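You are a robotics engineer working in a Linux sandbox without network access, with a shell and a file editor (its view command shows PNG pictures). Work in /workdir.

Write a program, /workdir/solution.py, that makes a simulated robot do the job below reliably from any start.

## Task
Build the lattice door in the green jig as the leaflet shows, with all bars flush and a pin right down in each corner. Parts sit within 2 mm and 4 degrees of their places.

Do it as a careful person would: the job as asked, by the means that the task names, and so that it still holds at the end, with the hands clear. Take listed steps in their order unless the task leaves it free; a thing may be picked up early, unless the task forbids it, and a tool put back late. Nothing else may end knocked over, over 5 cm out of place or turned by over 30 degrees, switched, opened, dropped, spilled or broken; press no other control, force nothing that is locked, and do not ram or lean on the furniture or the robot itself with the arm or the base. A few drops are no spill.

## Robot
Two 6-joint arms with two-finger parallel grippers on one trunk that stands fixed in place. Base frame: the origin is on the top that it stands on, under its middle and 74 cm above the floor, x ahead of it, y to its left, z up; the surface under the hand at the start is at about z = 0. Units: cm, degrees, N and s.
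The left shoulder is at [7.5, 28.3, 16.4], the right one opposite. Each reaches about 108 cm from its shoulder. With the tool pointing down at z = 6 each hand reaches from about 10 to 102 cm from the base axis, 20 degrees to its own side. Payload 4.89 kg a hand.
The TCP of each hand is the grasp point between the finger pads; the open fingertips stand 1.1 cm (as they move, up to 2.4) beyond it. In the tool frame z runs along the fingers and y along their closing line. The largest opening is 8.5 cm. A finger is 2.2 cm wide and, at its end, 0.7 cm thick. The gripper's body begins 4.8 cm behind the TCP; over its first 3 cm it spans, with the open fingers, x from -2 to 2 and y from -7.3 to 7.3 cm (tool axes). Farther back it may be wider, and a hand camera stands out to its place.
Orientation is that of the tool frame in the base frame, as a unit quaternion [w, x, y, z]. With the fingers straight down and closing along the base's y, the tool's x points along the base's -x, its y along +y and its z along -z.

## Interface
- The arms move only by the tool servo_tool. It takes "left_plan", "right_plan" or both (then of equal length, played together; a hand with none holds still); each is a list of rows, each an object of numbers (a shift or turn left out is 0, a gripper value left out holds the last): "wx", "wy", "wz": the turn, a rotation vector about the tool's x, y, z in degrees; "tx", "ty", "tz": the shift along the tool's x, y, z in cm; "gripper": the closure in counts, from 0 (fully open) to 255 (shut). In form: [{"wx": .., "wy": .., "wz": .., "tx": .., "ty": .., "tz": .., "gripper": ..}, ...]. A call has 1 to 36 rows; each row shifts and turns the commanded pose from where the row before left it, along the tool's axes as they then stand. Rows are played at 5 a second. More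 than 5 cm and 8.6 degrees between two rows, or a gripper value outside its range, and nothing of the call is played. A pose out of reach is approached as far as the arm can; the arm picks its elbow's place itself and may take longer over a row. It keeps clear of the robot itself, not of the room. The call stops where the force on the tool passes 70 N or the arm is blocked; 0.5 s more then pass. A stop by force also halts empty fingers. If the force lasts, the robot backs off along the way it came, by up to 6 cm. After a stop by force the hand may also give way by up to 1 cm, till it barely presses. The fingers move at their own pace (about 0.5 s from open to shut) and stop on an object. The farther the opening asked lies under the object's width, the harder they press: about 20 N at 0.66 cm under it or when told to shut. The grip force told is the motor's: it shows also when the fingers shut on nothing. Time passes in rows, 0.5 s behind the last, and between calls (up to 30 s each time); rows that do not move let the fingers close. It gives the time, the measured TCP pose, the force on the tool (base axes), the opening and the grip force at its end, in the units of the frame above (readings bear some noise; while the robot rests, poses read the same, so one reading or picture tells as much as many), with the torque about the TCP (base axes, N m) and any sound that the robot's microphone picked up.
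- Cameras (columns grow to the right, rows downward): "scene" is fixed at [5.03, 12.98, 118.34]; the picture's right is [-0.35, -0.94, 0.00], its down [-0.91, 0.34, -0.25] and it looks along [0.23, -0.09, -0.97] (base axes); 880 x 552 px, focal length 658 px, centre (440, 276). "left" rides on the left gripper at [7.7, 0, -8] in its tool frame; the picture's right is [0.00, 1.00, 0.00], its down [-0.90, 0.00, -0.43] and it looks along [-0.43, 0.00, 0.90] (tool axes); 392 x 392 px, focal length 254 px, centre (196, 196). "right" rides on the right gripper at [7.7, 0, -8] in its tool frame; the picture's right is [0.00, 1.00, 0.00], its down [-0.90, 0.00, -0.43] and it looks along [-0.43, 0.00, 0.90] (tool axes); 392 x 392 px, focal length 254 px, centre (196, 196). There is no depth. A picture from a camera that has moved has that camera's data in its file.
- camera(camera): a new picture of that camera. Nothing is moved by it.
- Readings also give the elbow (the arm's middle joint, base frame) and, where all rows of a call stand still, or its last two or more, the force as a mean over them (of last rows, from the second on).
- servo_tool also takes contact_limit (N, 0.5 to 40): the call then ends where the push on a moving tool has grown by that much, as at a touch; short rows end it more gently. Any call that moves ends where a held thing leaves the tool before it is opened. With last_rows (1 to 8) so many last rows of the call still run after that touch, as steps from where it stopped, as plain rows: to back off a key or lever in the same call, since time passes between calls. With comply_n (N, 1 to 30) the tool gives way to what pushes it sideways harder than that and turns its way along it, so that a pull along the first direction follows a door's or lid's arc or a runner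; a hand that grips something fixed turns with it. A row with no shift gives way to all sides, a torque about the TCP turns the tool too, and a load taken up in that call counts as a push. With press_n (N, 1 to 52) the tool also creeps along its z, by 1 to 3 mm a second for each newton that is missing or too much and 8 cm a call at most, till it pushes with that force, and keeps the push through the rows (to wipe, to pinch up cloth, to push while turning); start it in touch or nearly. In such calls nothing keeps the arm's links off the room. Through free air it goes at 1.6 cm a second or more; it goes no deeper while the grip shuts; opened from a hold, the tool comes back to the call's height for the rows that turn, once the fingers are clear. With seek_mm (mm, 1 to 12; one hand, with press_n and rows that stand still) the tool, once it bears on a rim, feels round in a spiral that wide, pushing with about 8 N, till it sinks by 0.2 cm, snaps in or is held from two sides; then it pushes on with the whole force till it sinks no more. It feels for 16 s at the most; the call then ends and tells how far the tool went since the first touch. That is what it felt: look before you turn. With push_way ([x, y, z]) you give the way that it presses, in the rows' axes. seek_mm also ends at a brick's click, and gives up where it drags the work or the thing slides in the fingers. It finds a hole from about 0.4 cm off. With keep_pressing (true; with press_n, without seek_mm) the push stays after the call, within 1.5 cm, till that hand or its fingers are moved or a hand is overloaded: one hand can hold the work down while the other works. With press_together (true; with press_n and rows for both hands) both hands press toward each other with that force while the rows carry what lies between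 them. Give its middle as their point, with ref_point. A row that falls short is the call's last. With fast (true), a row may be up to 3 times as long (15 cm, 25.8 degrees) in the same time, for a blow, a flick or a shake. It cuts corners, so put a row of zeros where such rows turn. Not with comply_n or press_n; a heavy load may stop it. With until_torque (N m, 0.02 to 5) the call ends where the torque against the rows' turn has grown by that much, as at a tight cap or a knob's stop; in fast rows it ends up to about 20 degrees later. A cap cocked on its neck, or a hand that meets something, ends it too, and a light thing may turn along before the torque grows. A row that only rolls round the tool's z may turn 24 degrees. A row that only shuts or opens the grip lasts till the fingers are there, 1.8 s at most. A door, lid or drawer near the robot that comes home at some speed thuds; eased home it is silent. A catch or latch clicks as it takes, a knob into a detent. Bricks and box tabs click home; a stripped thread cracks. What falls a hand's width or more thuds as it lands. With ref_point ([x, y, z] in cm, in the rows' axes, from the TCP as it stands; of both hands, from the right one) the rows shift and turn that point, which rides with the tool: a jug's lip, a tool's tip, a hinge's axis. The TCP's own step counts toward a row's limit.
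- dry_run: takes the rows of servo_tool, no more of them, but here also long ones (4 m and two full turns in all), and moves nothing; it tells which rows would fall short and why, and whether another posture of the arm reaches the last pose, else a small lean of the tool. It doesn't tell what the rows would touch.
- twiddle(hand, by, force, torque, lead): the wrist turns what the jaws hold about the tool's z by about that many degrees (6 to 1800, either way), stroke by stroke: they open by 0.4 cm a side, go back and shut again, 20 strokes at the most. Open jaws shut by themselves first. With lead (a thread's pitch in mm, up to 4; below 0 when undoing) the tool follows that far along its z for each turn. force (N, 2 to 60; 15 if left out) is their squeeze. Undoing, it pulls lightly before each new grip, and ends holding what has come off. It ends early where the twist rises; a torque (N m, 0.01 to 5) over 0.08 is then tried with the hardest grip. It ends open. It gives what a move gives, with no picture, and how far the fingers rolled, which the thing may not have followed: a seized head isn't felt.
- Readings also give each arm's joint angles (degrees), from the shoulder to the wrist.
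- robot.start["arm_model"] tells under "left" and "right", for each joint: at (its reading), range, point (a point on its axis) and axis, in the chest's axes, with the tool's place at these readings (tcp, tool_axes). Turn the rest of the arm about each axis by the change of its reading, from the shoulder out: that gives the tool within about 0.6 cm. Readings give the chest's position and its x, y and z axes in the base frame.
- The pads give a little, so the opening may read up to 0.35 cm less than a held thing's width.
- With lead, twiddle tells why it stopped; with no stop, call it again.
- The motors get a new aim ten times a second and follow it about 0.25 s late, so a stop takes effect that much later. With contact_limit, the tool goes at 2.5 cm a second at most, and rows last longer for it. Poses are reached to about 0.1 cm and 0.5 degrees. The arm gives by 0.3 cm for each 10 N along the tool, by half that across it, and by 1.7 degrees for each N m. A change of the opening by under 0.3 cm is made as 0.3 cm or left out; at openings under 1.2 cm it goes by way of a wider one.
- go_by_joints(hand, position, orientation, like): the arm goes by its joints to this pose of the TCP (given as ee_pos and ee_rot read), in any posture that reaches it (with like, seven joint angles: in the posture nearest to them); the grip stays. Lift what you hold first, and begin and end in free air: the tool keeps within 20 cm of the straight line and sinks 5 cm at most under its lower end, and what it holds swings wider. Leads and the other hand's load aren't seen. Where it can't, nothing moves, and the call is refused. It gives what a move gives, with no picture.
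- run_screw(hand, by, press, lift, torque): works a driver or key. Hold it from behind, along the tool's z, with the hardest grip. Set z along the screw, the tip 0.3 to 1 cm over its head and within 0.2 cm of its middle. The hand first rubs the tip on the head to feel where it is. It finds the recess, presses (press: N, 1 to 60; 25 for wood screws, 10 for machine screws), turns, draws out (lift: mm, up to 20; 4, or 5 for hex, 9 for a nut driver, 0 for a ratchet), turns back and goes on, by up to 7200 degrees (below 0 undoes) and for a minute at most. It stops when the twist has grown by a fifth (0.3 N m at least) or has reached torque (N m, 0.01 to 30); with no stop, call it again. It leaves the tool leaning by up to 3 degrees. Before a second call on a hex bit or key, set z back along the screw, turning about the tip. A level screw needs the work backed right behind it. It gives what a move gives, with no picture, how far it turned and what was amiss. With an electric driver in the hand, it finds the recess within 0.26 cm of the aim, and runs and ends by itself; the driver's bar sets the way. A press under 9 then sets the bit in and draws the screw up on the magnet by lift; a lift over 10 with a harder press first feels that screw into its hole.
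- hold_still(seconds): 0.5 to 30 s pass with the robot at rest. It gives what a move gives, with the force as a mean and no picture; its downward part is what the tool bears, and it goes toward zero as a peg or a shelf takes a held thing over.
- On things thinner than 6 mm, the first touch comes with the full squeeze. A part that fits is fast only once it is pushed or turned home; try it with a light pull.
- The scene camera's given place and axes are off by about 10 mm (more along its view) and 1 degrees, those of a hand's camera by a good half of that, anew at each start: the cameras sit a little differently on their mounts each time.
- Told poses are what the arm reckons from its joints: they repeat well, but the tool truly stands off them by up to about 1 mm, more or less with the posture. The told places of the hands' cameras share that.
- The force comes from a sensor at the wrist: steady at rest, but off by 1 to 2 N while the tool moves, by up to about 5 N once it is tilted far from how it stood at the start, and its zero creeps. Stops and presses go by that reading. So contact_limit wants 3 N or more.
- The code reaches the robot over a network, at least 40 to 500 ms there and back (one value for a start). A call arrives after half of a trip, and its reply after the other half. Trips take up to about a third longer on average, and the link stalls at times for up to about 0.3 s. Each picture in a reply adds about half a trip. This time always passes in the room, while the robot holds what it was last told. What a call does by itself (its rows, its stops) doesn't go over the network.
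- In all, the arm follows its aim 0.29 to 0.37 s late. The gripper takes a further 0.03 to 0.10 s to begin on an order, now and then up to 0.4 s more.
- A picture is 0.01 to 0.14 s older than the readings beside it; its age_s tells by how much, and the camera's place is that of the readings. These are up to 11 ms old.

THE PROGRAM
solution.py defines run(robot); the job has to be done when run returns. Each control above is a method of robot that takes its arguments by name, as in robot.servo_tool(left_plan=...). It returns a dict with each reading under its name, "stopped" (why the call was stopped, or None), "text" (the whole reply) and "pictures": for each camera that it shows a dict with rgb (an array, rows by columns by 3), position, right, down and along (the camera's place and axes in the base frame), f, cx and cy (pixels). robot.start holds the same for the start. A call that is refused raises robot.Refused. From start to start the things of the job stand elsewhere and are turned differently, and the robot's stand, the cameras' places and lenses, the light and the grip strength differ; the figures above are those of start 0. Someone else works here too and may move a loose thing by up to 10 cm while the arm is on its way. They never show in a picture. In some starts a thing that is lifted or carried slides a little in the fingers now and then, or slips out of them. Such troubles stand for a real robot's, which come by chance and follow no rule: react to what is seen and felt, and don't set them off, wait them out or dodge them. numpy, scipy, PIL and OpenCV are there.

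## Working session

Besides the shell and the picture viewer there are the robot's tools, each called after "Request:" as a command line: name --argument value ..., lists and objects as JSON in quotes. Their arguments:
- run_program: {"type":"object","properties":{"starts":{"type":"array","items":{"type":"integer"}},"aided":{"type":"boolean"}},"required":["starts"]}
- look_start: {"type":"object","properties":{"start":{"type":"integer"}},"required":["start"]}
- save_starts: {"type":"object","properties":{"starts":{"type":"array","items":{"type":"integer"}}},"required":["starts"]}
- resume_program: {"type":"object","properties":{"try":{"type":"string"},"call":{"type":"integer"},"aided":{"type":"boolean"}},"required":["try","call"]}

Start 0 reads:
time_s: 0.0
left_ee_pos: [52.18, 33.44, 33.94]
left_ee_rot: [0.0, 0.0, 1.0, 0.0]
left_force: [0.0, 0.0, 0.0]
left_ft_torque: [0.0, 0.0, 0.0]
left_grip_width: 8.53
left_finger_force: 0.0
left_joint angles: [-6.1, -5.6, 0.0, 96.4, 90.8, 90.0, -6.1]
left_elbow: [1.89, 40.9, 58.69]
right_ee_pos: [54.34, -13.93, 32.58]
right_ee_rot: [0.0, 0.0, 1.0, 0.0]
right_force: [0.0, 0.0, 0.0]
right_ft_torque: [0.0, 0.0, 0.0]
right_grip_width: 8.53
right_finger_force: 0.1
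right_joint angles: [16.3, 6.9, 0.0, 85.7, 92.6, 90.0, 16.2]
right_elbow: [10.71, -39.9, 58.58]
chest position: [0.0, -0.01, 16.4]
chest axes: [[1.0, 0.0, 0.0], [0.0, 1.0, 0.0], [0.0, 0.0, 1.0]]
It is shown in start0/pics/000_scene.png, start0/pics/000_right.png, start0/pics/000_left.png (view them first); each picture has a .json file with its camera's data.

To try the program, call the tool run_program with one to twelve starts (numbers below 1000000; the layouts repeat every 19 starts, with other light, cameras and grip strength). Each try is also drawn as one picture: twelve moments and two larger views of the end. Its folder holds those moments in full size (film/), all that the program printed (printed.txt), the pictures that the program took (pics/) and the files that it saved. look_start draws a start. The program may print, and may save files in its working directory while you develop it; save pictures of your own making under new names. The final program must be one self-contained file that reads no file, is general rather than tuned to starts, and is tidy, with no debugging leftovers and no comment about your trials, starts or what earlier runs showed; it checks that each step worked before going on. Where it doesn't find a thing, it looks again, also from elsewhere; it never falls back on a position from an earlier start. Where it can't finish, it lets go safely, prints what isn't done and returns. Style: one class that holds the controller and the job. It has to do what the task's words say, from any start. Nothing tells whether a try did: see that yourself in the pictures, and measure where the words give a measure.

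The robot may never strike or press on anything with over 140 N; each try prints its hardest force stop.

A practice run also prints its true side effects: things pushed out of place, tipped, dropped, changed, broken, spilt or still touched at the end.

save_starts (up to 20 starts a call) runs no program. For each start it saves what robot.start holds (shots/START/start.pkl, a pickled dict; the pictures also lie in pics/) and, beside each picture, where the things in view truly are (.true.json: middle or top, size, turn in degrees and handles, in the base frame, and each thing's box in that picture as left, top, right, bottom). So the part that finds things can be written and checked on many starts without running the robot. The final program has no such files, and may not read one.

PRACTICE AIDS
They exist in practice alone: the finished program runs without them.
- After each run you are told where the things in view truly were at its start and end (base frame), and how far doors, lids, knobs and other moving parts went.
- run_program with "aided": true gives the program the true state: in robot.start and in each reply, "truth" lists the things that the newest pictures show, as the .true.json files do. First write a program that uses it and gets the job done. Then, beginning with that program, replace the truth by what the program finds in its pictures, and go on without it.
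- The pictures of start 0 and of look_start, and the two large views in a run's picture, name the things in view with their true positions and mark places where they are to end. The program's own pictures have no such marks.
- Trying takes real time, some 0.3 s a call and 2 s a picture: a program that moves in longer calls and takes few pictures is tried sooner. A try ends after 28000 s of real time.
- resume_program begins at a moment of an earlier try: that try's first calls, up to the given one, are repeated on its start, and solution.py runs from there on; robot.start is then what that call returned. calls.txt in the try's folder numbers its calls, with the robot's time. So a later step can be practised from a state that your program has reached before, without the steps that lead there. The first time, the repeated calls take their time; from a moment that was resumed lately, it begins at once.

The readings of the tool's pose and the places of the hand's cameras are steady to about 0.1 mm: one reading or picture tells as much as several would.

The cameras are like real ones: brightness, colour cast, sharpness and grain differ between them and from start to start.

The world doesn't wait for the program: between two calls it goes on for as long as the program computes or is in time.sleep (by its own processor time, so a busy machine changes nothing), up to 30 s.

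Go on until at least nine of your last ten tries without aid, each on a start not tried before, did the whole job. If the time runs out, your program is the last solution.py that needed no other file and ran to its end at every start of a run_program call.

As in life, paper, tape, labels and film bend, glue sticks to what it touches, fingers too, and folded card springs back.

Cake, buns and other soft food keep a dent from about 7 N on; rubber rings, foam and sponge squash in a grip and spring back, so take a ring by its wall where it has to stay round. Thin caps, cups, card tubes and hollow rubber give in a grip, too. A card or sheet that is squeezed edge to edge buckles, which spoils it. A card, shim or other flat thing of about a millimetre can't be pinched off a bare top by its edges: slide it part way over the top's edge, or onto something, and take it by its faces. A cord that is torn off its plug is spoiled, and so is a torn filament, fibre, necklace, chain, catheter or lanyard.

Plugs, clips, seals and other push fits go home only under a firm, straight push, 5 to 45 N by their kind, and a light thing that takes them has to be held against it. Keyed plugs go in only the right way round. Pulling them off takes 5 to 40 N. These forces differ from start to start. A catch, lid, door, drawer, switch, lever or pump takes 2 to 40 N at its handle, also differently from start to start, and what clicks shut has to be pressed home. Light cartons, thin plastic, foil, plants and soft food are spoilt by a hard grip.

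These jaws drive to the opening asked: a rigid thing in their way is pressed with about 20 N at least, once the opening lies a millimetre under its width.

```bash
cd /workdir; ls -laR . | head -50; for f in start0/pics/*.json; do echo $f; cat $f; echo; done; nproc; free -g; python3 -c "import sys; print(sys.version)"; pip list 2>/dev/null
```

```text
.:
total 16
drwxr-xr-x  4 agent agent 4096 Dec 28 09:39 .
drwxr-xr-x 22 root  root  4096 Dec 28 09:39 ..
drwxr-xr-x  2 agent agent 4096 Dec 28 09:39 pics
drwxr-xr-x  3 agent agent 4096 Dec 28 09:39 start0

./pics:
total 8
drwxr-xr-x 2 agent agent 4096 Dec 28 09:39 .
drwxr-xr-x 4 agent agent 4096 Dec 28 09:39 ..

./start0:
total 12
drwxr-xr-x 3 agent agent 4096 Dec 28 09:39 .
drwxr-xr-x 4 agent agent 4096 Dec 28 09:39 ..
drwxr-xr-x 2 agent agent 4096 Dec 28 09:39 pics

./start0/pics:
total 1128
drwxr-xr-x 2 agent agent   4096 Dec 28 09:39 .
drwxr-xr-x 3 agent agent   4096 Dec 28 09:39 ..
-rw-r--r-- 1 agent agent    189 Jan  1  1970 000_left.json
-rw-r--r-- 1 agent agent 227566 Jan  1  1970 000_left.png
-rw-r--r-- 1 agent agent    194 Jan  1  1970 000_right.json
-rw-r--r-- 1 agent agent 202615 Jan  1  1970 000_right.png
-rw-r--r-- 1 agent agent    194 Jan  1  1970 000_scene.json
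-rw-r--r-- 1 agent agent 697837 Jan  1  1970 000_scene.png
start0/pics/000_left.json
{"position": [44.43, 33.46, 41.78], "right": [0.0001, 1.0, 0.001], "down": [0.903, -0.0005, 0.4295], "along": [0.4295, 0.0008, -0.903], "f": 253.7, "cx": 196.0, "cy": 196.0, "age_s": 0.037}
start0/pics/000_right.json
{"position": [46.69, -13.98, 40.53], "right": [-0.0002, 1.0, 0.0013], "down": [0.9029, -0.0004, 0.4299], "along": [0.4299, 0.0012, -0.9029], "f": 253.7, "cx": 196.0, "cy": 196.0, "age_s": 0.039}
start0/pics/000_scene.json
{"position": [5.03, 12.98, 118.34], "right": [-0.3462, -0.9382, 0.0], "down": [-0.909, 0.3354, -0.2473], "along": [0.232, -0.0856, -0.9689], "f": 658.2, "cx": 440.0, "cy": 276.0, "age_s": 0.046}
2
               total        used        free      shared  buff/cache   available
Mem:               3           0           3           0           0           3
Swap:              0           0           0
3.13.15 (main, Aug  5 2026, 12:25:43) [GCC 15.3.0]
```

View /workdir/start0/pics/000_scene.png

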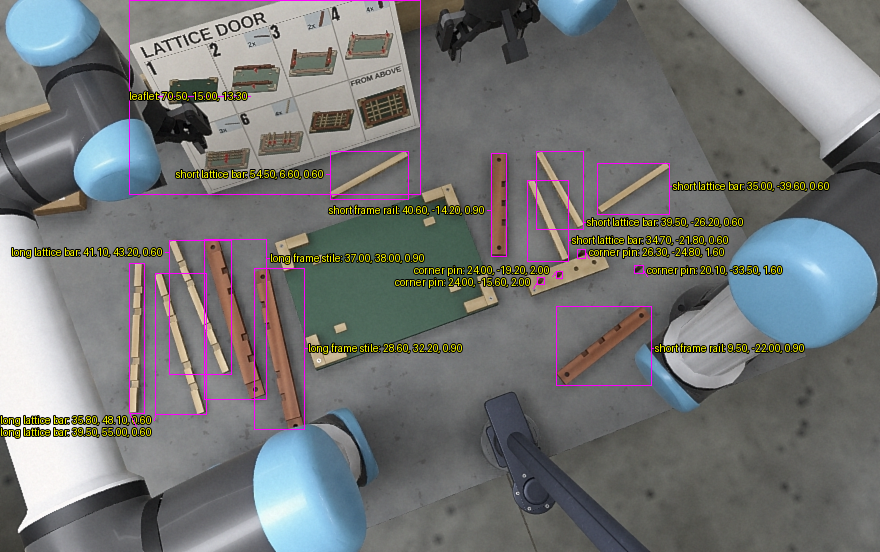

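View /workdir/start0/pics/000_right.png

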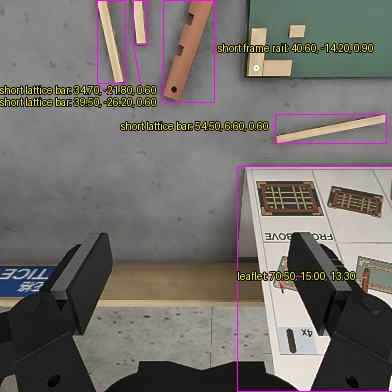

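View /workdir/start0/pics/000_left.png

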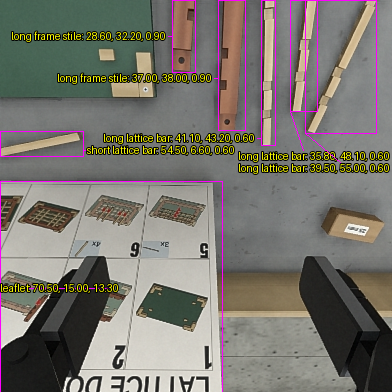

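Request:
save_starts --starts '[0,1,2,3,4,5,6,7,8,9,10,11,12,13,14,15,16,17,18]'

```text
shots/0: start.pkl, pics/000_scene.true.json, pics/000_right.true.json, pics/000_left.true.json
shots/1: start.pkl, pics/000_scene.true.json, pics/000_right.true.json, pics/000_left.true.json
shots/2: start.pkl, pics/000_scene.true.json, pics/000_right.true.json, pics/000_left.true.json
shots/3: start.pkl, pics/000_scene.true.json, pics/000_right.true.json, pics/000_left.true.json
shots/4: start.pkl, pics/000_scene.true.json, pics/000_right.true.json, pics/000_left.true.json
shots/5: start.pkl, pics/000_scene.true.json, pics/000_right.true.json, pics/000_left.true.json
shots/6: start.pkl, pics/000_scene.true.json, pics/000_right.true.json, pics/000_left.true.json
shots/7: start.pkl, pics/000_scene.true.json, pics/000_right.true.json, pics/000_left.true.json
shots/8: start.pkl, pics/000_scene.true.json, pics/000_right.true.json, pics/000_left.true.json
shots/9: start.pkl, pics/000_scene.true.json, pics/000_right.true.json, pics/000_left.true.json
shots/10: start.pkl, pics/000_scene.true.json, pics/000_right.true.json, pics/000_left.true.json
shots/11: start.pkl, pics/000_scene.true.json, pics/000_right.true.json, pics/000_left.true.json
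shots/12: start.pkl, pics/000_scene.true.json, pics/000_right.true.json, pics/000_left.true.json
shots/13: start.pkl, pics/000_scene.true.json, pics/000_right.true.json, pics/000_left.true.json
shots/14: start.pkl, pics/000_scene.true.json, pics/000_right.true.json, pics/000_left.true.json
shots/15: start.pkl, pics/000_scene.true.json, pics/000_right.true.json, pics/000_left.true.json
shots/16: start.pkl, pics/000_scene.true.json, pics/000_right.true.json, pics/000_left.true.json
shots/17: start.pkl, pics/000_scene.true.json, pics/000_right.true.json, pics/000_left.true.json
shots/18: start.pkl, pics/000_scene.true.json, pics/000_right.true.json, pics/000_left.true.json
```

```bash
cd /workdir; python3 -c "
import numpy, scipy, cv2, PIL
print(numpy.__version__, scipy.__version__, cv2.__version__, PIL.__version__)
"; python3 -c "import matplotlib; print(matplotlib.__version__)"; python3 -c "import sklearn"; python3 -c "import torch"; which gcc g++ cc; ls -R shots | head -30
```

```text
2.3.5 1.16.1 4.12.0 12.3.0
shots:
0
1
10
11
12
13
14
15
16
17
18
2
3
4
5
6
7
8
9

shots/0:
pics
start.pkl

shots/0/pics:
000_left.json
000_left.png
000_left.true.json
000_right.jsonTraceback (most recent call last):
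  File "<string>", line 1, in <module>
    import matplotlib; print(matplotlib.__version__)
    ^^^^^^^^^^^^^^^^^
ModuleNotFoundError: No module named 'matplotlib'
Traceback (most recent call last):
  File "<string>", line 1, in <module>
    import sklearn
ModuleNotFoundError: No module named 'sklearn'
Traceback (most recent call last):
  File "<string>", line 1, in <module>
    import torch
ModuleNotFoundError: No module named 'torch'
which: no gcc in (/usr/local/sbin:/usr/local/bin:/usr/sbin:/usr/bin:/sbin:/bin)
which: no g++ in (/usr/local/sbin:/usr/local/bin:/usr/sbin:/usr/bin:/sbin:/bin)
which: no cc in (/usr/local/sbin:/usr/local/bin:/usr/sbin:/usr/bin:/sbin:/bin)
```

```bash
cd /workdir; cat shots/0/pics/000_scene.true.json; echo; python3 -c "
import pickle
s=pickle.load(open('shots/0/start.pkl','rb'))
for k,v in s.items():
    if k=='pictures':
        for c,p in v.items(): print(c,{a:(b if a!='rgb' else b.shape) for a,b in p.items()})
    else: print(k,':',v)
"
```

```text
{"time_s": 0.0, "things": [{"name": "long frame stile", "centre": [28.6, 32.2, 0.9], "size": [30.0, 2.6, 1.8], "yaw": 175.0, "tilt": 0, "foot_top_z": [0.0, 1.8], "box": [254, 268, 304, 429]}, {"name": "short frame rail", "centre": [40.6, -14.2, 0.9], "size": [20.0, 2.6, 1.8], "yaw": -22.0, "tilt": 0, "foot_top_z": [0.0, 1.8], "box": [491, 153, 506, 256]}, {"name": "long frame stile", "centre": [37.0, 38.0, 0.9], "size": [30.0, 2.6, 1.8], "yaw": 0.0, "tilt": 0, "foot_top_z": [0.0, 1.8], "box": [204, 239, 266, 399]}, {"name": "short frame rail", "centre": [9.5, -22.0, 0.9], "size": [20.0, 2.6, 1.8], "yaw": 107.0, "tilt": 0, "foot_top_z": [0.0, 1.8], "box": [556, 306, 651, 385]}, {"name": "long lattice bar", "centre": [41.1, 43.2, 0.6], "size": [26.4, 1.2, 1.2], "yaw": -174.0, "tilt": 0, "foot_top_z":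 [0.0, 1.2], "box": [169, 240, 231, 374]}, {"name": "long lattice bar", "centre": [35.8, 48.1, 0.6], "size": [26.4, 1.2, 1.2], "yaw": 2.0, "tilt": 0, "foot_top_z": [0.0, 1.2], "box": [155, 273, 206, 414]}, {"name": "long lattice bar", "centre": [39.5, 55.0, 0.6], "size": [26.4, 1.2, 1.2], "yaw": -16.0, "tilt": 0, "foot_top_z": [0.0, 1.2], "box": [129, 263, 144, 413]}, {"name": "short lattice bar", "centre": [34.7, -21.8, 0.6], "size": [16.4, 1.2, 1.2], "yaw": 1.0, "tilt": 0, "foot_top_z": [0.0, 1.2], "box": [527, 180, 568, 261]}, {"name": "short lattice bar", "centre": [39.5, -26.2, 0.6], "size": [16.4, 1.2, 1.2], "yaw": 6.0, "tilt": 0, "foot_top_z": [0.0, 1.2], "box": [536, 151, 583, 229]}, {"name": "short lattice bar", "centre": [35.0, -39.6, 0.6], "size": [16.4, 1.2, 1.2], "yaw": 104.0, "tilt": 0, "foot_top_z": [0.0, 1.2], "box": [597, 163, 669, 214]}, {"name": "short lattice bar", "centre": [54.5, 6.6, 0.6], "size": [16.4, 1.2, 1.2], "yaw": 101.0, "tilt": 0, "foot_top_z": [0.0, 1.2], "box": [330, 151, 408, 199]}, {"name": "corner pin", "centre": [24.0, -15.6, 2.0], "size": [0.8, 0.8, 3.2], "yaw": -90.0, "tilt": 0, "foot_top_z": [0.4, 3.6], "box": [537, 277, 544, 284]}, {"name": "corner pin", "centre": [24.0, -19.2, 2.0], "size": [0.8, 0.8, 3.2], "yaw": -90.0, "tilt": 0, "foot_top_z": [0.4, 3.6], "box": [556, 271, 562, 278]}, {"name": "corner pin", "centre": [26.3, -24.8, 1.6], "size": [0.8, 0.8, 3.2], "yaw": 102.0, "tilt": 0, "foot_top_z": [0.0, 3.2], "box": [577, 249, 585, 258]}, {"name": "corner pin", "centre": [20.1, -33.5, 1.6], "size": [0.8, 0.8, 3.2], "yaw": -59.0, "tilt": 0, "foot_top_z": [0.0, 3.2], "box": [634, 265, 643, 273]}, {"name": "leaflet", "centre": [70.5, 15.0, 13.3], "size": [42.0, 19.3, 26.5], "yaw": -90.0, "tilt": 0, "foot_top_z": [0.0, 26.5], "box":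 [129, 0, 420, 194]}]}
stopped : None
text : time_s: 0.0
left_ee_pos: [52.18, 33.44, 33.94]
left_ee_rot: [0.0, 0.0, 1.0, 0.0]
left_force: [0.0, 0.0, 0.0]
left_ft_torque: [0.0, 0.0, 0.0]
left_grip_width: 8.53
left_finger_force: 0.0
left_joint angles: [-6.1, -5.6, 0.0, 96.4, 90.8, 90.0, -6.1]
left_elbow: [1.89, 40.9, 58.69]
right_ee_pos: [54.34, -13.93, 32.58]
right_ee_rot: [0.0, 0.0, 1.0, 0.0]
right_force: [0.0, 0.0, 0.0]
right_ft_torque: [0.0, 0.0, 0.0]
right_grip_width: 8.53
right_finger_force: 0.1
right_joint angles: [16.3, 6.9, 0.0, 85.7, 92.6, 90.0, 16.2]
right_elbow: [10.71, -39.9, 58.58]
chest position: [0.0, -0.01, 16.4]
chest axes: [[1.0, 0.0, 0.0], [0.0, 1.0, 0.0], [0.0, 0.0, 1.0]]
time_s : 0.0
left_ee_pos : [52.18, 33.44, 33.94]
left_ee_rot : [0.0, 0.0, 1.0, 0.0]
left_force : [0.0, 0.0, 0.0]
left_ft_torque : [0.0, 0.0, 0.0]
left_grip_width : 8.53
left_finger_force : 0.0
left_joint angles : [-6.1, -5.6, 0.0, 96.4, 90.8, 90.0, -6.1]
left_elbow : [1.89, 40.9, 58.69]
right_ee_pos : [54.34, -13.93, 32.58]
right_ee_rot : [0.0, 0.0, 1.0, 0.0]
right_force : [0.0, 0.0, 0.0]
right_ft_torque : [0.0, 0.0, 0.0]
right_grip_width : 8.53
right_finger_force : 0.1
right_joint angles : [16.3, 6.9, 0.0, 85.7, 92.6, 90.0, 16.2]
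right_elbow : [10.71, -39.9, 58.58]
chest position : [0.0, -0.01, 16.4]
chest axes : [[1.0, 0.0, 0.0], [0.0, 1.0, 0.0], [0.0, 0.0, 1.0]]
scene {'position': array([  5.03,  12.98, 118.34]), 'right': array([-0.3462, -0.9382,  0.    ]), 'down': array([-0.909 ,  0.3354, -0.2473]), 'along': array([ 0.232 , -0.0856, -0.9689]), 'f': 658.2, 'cx': 440.0, 'cy': 276.0, 'age_s': 0.046, 'rgb': (552, 880, 3)}
right {'position': array([ 46.69, -13.98,  40.53]), 'right': array([-2.0e-04,  1.0e+00,  1.3e-03]), 'down': array([ 9.029e-01, -4.000e-04,  4.299e-01]), 'along': array([ 0.4299,  0.0012, -0.9029]), 'f': 253.7, 'cx': 196.0, 'cy': 196.0, 'age_s': 0.039, 'rgb': (392, 392, 3)}
left {'position': array([44.43, 33.46, 41.78]), 'right': array([1.e-04, 1.e+00, 1.e-03]), 'down': array([ 9.030e-01, -5.000e-04,  4.295e-01]), 'along': array([ 4.295e-01,  8.000e-04, -9.030e-01]), 'f': 253.7, 'cx': 196.0, 'cy': 196.0, 'age_s': 0.037, 'rgb': (392, 392, 3)}
arm_model : {'left': {'at': [-6.09, -5.63, 0.0, 96.44, 90.77, 89.98, -6.07], 'range': [[-170.0, 170.0], [-95.0, 112.0], [0.0, 0.0], [2.0, 164.0], [-66.0, 273.0], [-170.0, 170.0], [-175.0, 175.0]], 'point': [[6.0, 42.0, 0.0], [7.46, 28.28, 0.0], [7.46, 28.28, 0.0], [1.93, 40.86, 42.3], [40.9, 45.02, 41.74], [42.25, 32.39, 41.74], [52.19, 33.45, 31.73]], 'axis': [[0.0, 0.0, -1.0], [-0.1061, 0.9944, 0.0], [0.0, 0.0, 0.0], [-0.1061, 0.9944, 0.0], [0.1061, -0.9944, 0.0], [0.9944, 0.1061, -0.0008], [0.0008, 0.0004, 1.0]], 'slides': [False, False, False, False, False, False, False], 'tcp': [52.18, 33.44, 17.53], 'tool_axes': [[-1.0, -0.0003, 0.0008], [-0.0003, 1.0, -0.0004], [-0.0008, -0.0004, -1.0]]}, 'right': {'at': [16.26, 6.91, 0.0, 85.73, 92.62, 90.0, 16.23], 'range': [[-170.0, 170.0], [-95.0, 112.0], [0.0, 0.0], [2.0, 164.0], [-66.0, 273.0], [-170.0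, 170.0], [-175.0, 175.0]], 'point': [[6.0, -42.0, 0.0], [2.14, -28.75, 0.0], [2.14, -28.75, 0.0], [10.71, -39.9, 42.19], [48.31, -28.93, 40.39], [44.75, -16.74, 40.39], [54.35, -13.94, 30.39]], 'axis': [[0.0, 0.0, 1.0], [-0.2799, 0.96, 0.0], [0.0, 0.0, 0.0], [-0.2799, 0.96, 0.0], [0.2799, -0.96, 0.0], [-0.96, -0.2799, 0.0004], [-0.0003, -0.0001, -1.0]], 'slides': [False, False, False, False, False, False, False], 'tcp': [54.34, -13.94, 16.18], 'tool_axes': [[-1.0, -0.0004, 0.0003], [-0.0004, 1.0, -0.0001], [-0.0003, -0.0001, -1.0]]}}
```

View /workdir/shots/0/pics/000_scene.png

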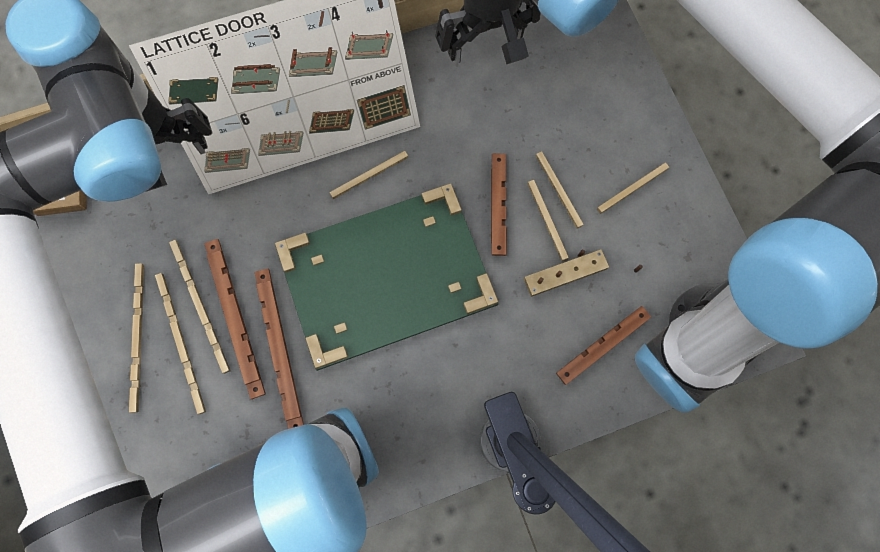

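```bash
cd /workdir; mkdir -p view; cat > montage.py <<'E'
import sys, cv2, numpy as np
def montage(files, cols, out, scale=1.0, labels=None):
    ims=[cv2.imread(f) if isinstance(f,str) else f for f in files]
    ims=[cv2.resize(i,None,fx=scale,fy=scale,interpolation=cv2.INTER_CUBIC if scale>1 else cv2.INTER_AREA) for i in ims]
    h=max(i.shape[0] for i in ims); w=max(i.shape[1] for i in ims)
    rows=(len(ims)+cols-1)//cols
    M=np.zeros((rows*h,cols*w,3),np.uint8)
    for k,i in enumerate(ims):
        r,c=divmod(k,cols); M[r*h:r*h+i.shape[0],c*w:c*w+i.shape[1]]=i
        if labels: cv2.putText(M,str(labels[k]),(c*w+5,r*h+20),0,0.6,(0,255,255),2)
    cv2.imwrite(out,M)
E
python3 -c "
from montage import *
for j,g in enumerate([range(1,5),range(5,9),range(9,13),range(13,19)]):
    montage([f'shots/{i}/pics/000_scene.png' for i in g],2,f'view/m{j}.png',labels=list(g))
"
python3 -c "
import json
for i in range(19):
    t=json.load(open(f'shots/{i}/pics/000_scene.true.json'))
    print('start',i)
    for th in t['things']:
        print('  ',th['name'][:14],th['centre'],th['size'] if i<3 or th['name']=='leaflet' else '',th['yaw'],th['tilt'] or '',{k:v for k,v in th.items() if k not in ('name','centre','size','yaw','tilt','foot_top_z','box')} or '')
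" | head -130
```

```text
start 0
   long frame sti [28.6, 32.2, 0.9] [30.0, 2.6, 1.8] 175.0  
   short frame ra [40.6, -14.2, 0.9] [20.0, 2.6, 1.8] -22.0  
   long frame sti [37.0, 38.0, 0.9] [30.0, 2.6, 1.8] 0.0  
   short frame ra [9.5, -22.0, 0.9] [20.0, 2.6, 1.8] 107.0  
   long lattice b [41.1, 43.2, 0.6] [26.4, 1.2, 1.2] -174.0  
   long lattice b [35.8, 48.1, 0.6] [26.4, 1.2, 1.2] 2.0  
   long lattice b [39.5, 55.0, 0.6] [26.4, 1.2, 1.2] -16.0  
   short lattice  [34.7, -21.8, 0.6] [16.4, 1.2, 1.2] 1.0  
   short lattice  [39.5, -26.2, 0.6] [16.4, 1.2, 1.2] 6.0  
   short lattice  [35.0, -39.6, 0.6] [16.4, 1.2, 1.2] 104.0  
   short lattice  [54.5, 6.6, 0.6] [16.4, 1.2, 1.2] 101.0  
   corner pin [24.0, -15.6, 2.0] [0.8, 0.8, 3.2] -90.0  
   corner pin [24.0, -19.2, 2.0] [0.8, 0.8, 3.2] -90.0  
   corner pin [26.3, -24.8, 1.6] [0.8, 0.8, 3.2] 102.0  
   corner pin [20.1, -33.5, 1.6] [0.8, 0.8, 3.2] -59.0  
   leaflet [70.5, 15.0, 13.3] [42.0, 19.3, 26.5] -90.0  
start 1
   long frame sti [29.2, 31.6, 0.9] [30.0, 2.6, 1.8] -4.0  
   short frame ra [13.4, -15.6, 0.9] [20.0, 2.6, 1.8] 100.0  
   long frame sti [36.4, 38.5, 0.9] [30.0, 2.6, 1.8] -3.0  
   short frame ra [45.2, -14.5, 0.9] [20.0, 2.6, 1.8] -1.0  
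   long lattice b [40.4, 43.7, 0.6] [26.4, 1.2, 1.2] -3.0  
   long lattice b [32.6, 48.3, 0.6] [26.4, 1.2, 1.2] 4.0  
   long lattice b [20.3, 59.7, 0.6] [26.4, 1.2, 1.2] 145.0  
   short lattice  [43.1, -20.7, 0.6] [16.4, 1.2, 1.2] -13.0  
   short lattice  [38.3, -43.9, 0.6] [16.4, 1.2, 1.2] 174.0  
   short lattice  [51.7, 6.6, 0.6] [16.4, 1.2, 1.2] -76.0  
   corner pin [24.0, -19.2, 2.0] [0.8, 0.8, 3.2] -90.0  
   corner pin [24.0, -22.8, 2.0] [0.8, 0.8, 3.2] -90.0  
   corner pin [28.1, -32.0, 1.6] [0.8, 0.8, 3.2] 95.0  
   leaflet [69.1, 14.1, 13.3] [42.0, 19.3, 26.5] -84.0  
   setting block [69.0, 62.0, 1.5] [9.0, 4.5, 3.0] -102.0  
start 2
   long frame sti [23.3, 21.0, 0.9] [30.0, 2.6, 1.8] 11.0  
   short frame ra [8.8, 1.8, 0.9] [20.0, 2.6, 1.8] -93.0  
   long frame sti [36.0, 29.1, 0.9] [30.0, 2.6, 1.8] 0.0  
   short frame ra [32.8, -21.6, 0.9] [20.0, 2.6, 1.8] -2.0  
   long lattice b [25.3, 34.6, 0.6] [26.4, 1.2, 1.2] 1.0  
   long lattice b [27.5, 39.8, 0.6] [26.4, 1.2, 1.2] -5.0  
   long lattice b [31.5, 49.0, 0.6] [26.4, 1.2, 1.2] 169.0  
   short lattice  [31.7, -28.3, 0.6] [16.4, 1.2, 1.2] 4.0  
   short lattice  [45.4, -35.5, 0.6] [16.4, 1.2, 1.2] 13.0  
   short lattice  [33.7, -48.0, 0.6] [16.4, 1.2, 1.2] 69.0  
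   short lattice  [48.7, -1.8, 0.6] [16.4, 1.2, 1.2] -89.0  
   corner pin [33.7, -37.6, 1.6] [0.8, 0.8, 3.2] -23.0  
   leaflet [63.4, 3.6, 13.3] [42.0, 19.3, 26.5] -93.0  
start 3
   long frame sti [40.7, 21.3, 0.9]  4.0  
   short frame ra [42.5, -21.3, 0.9]  1.0  
   long frame sti [39.4, 27.4, 0.9]  0.0  
   short frame ra [50.9, -26.3, 0.9]  178.0  
   long lattice b [33.3, 32.4, 0.6]  5.0  
   long lattice b [28.1, 40.6, 0.6]  2.0  
   long lattice b [40.7, 45.1, 0.6]  175.0  
   short lattice  [48.1, -31.1, 0.6]  5.0  
   short lattice  [47.2, -37.3, 0.6]  -174.0  
   short lattice  [33.7, -50.7, 0.6]  167.0  
   short lattice  [51.7, -3.8, 0.6]  -104.0  
   corner pin [9.1, -11.2, 1.6]  -161.0  
   corner pin [24.0, -25.5, 2.0]  -72.0  
   corner pin [15.9, -19.5, 1.6]  -164.0  
   corner pin [24.3, -41.7, 1.6]  48.0  
   leaflet [69.6, 1.6, 13.3] [42.0, 19.3, 26.5] -90.0  
start 4
   long frame sti [34.1, 7.1, 0.9]  177.0  
   short frame ra [40.7, -36.0, 0.9]  8.0  
   long frame sti [36.6, 12.2, 0.9]  -1.0  
   short frame ra [40.0, -43.4, 0.9]  2.0  
   long lattice b [44.7, 18.1, 0.6]  -173.0  
   long lattice b [31.8, 22.9, 0.6]  1.0  
   long lattice b [25.6, 27.9, 0.6]  178.0  
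   short lattice  [41.1, -48.7, 0.6]  0.0  
   short lattice  [38.7, -54.9, 0.6]  -10.0  
   short lattice  [50.6, -63.4, 0.6]  -6.0  
   short lattice  [54.3, -10.7, 0.6]  -113.0  
   corner pin [24.0, -44.2, 2.0]  -90.0  
   corner pin [24.4, -58.5, 1.6]  165.0  
   leaflet [69.7, -3.0, 13.3] [42.0, 19.3, 26.5] -91.0  
start 5
   long frame sti [28.4, 9.1, 0.9]  6.0  
   short frame ra [45.2, -37.2, 0.9]  180.0  
   long frame sti [40.7, 35.1, 0.9]  -178.0  
   short frame ra [41.5, -42.6, 0.9]  -4.0  
   long lattice b [38.6, 16.5, 0.6]  -3.0  
   long lattice b [37.0, 21.6, 0.6]  -4.0  
   long lattice b [28.7, 26.3, 0.6]  1.0  
   short lattice  [36.5, -48.3, 0.6]  4.0  
   short lattice  [39.0, -52.5, 0.6]  0.0  
   short lattice  [36.5, -64.1, 0.6]  -56.0  
   short lattice  [50.5, -14.3, 0.6]  -94.0  
   leaflet [68.5, -10.8, 13.3] [42.0, 19.3, 26.5] -83.0  
start 6
   long frame sti [32.4, 22.6, 0.9]  -8.0  
   short frame ra [40.9, -25.1, 0.9]  21.0  
   long frame sti [28.5, 51.9, 0.9]  -164.0  
   short frame ra [40.7, -50.1, 0.9]  -151.0  
   long lattice b [36.7, 33.5, 0.6]  5.0  
   long lattice b [37.3, 38.5, 0.6]  1.0  
   long lattice b [26.7, 42.4, 0.6]  176.0  
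   short lattice  [39.9, -33.9, 0.6]  3.0  
   short lattice  [37.8, -37.9, 0.6]  -5.0  
   short lattice  [39.0, -41.8, 0.6]  0.0  
   short lattice  [50.1, 4.0, 0.6]  -93.0  
   corner pin [24.0, -29.2, 2.0]  -90.0  
   corner pin [24.0, -32.8, 2.0]  -90.0  
   corner pin [24.0, -36.4, 2.0]  -90.0  
   leaflet [66.7, 8.8, 13.3] [42.0, 19.3, 26.5] -81.0  
start 7
   long frame sti [39.6, 37.8, 0.9]  3.0  
   short frame ra [5.4, -24.2, 0.9]  103.0  
   long frame sti [35.5, 43.7, 0.9]  4.0  
   short frame ra [35.5, -10.5, 0.9]  -16.0  
   long lattice b [32.0, 48.2, 0.6]  0.0  
   long lattice b [24.4, 52.7, 0.6]  179.0  
   long lattice b [27.6, 66.2, 0.6]  -5.0  
   short lattice  [40.4, -17.1, 0.6]  -2.0  
   short lattice  [32.4, -21.8, 0.6]  3.0  
   short lattice  [44.0, -31.0, 0.6]  45.0  
   short lattice  [44.5, 22.1, 0.6]  -83.0  
   corner pin [10.4, 5.1, 1.6]  -132.0  
   corner pin [19.0, -14.2, 2.0]  -90.0  
   corner pin [19.0, -17.8, 2.0]  -90.0  
   corner pin [28.3, -25.5, 1.6]  -78.0  
   leaflet [58.7, 8.3, 13.3] [42.0, 19.3, 26.5] -89.0  
start 8
   long frame sti [35.1, 31.5, 0.9]  1.0  
   short frame ra [6.1, -17.6, 0.9]  -67.0  
   long frame sti [34.4, 37.7, 0.9]  3.0  
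   short frame ra [46.4, -14.5, 0.9]  174.0  Exception ignored on flushing sys.stdout:
BrokenPipeError: [Errno 32] Broken pipe
```

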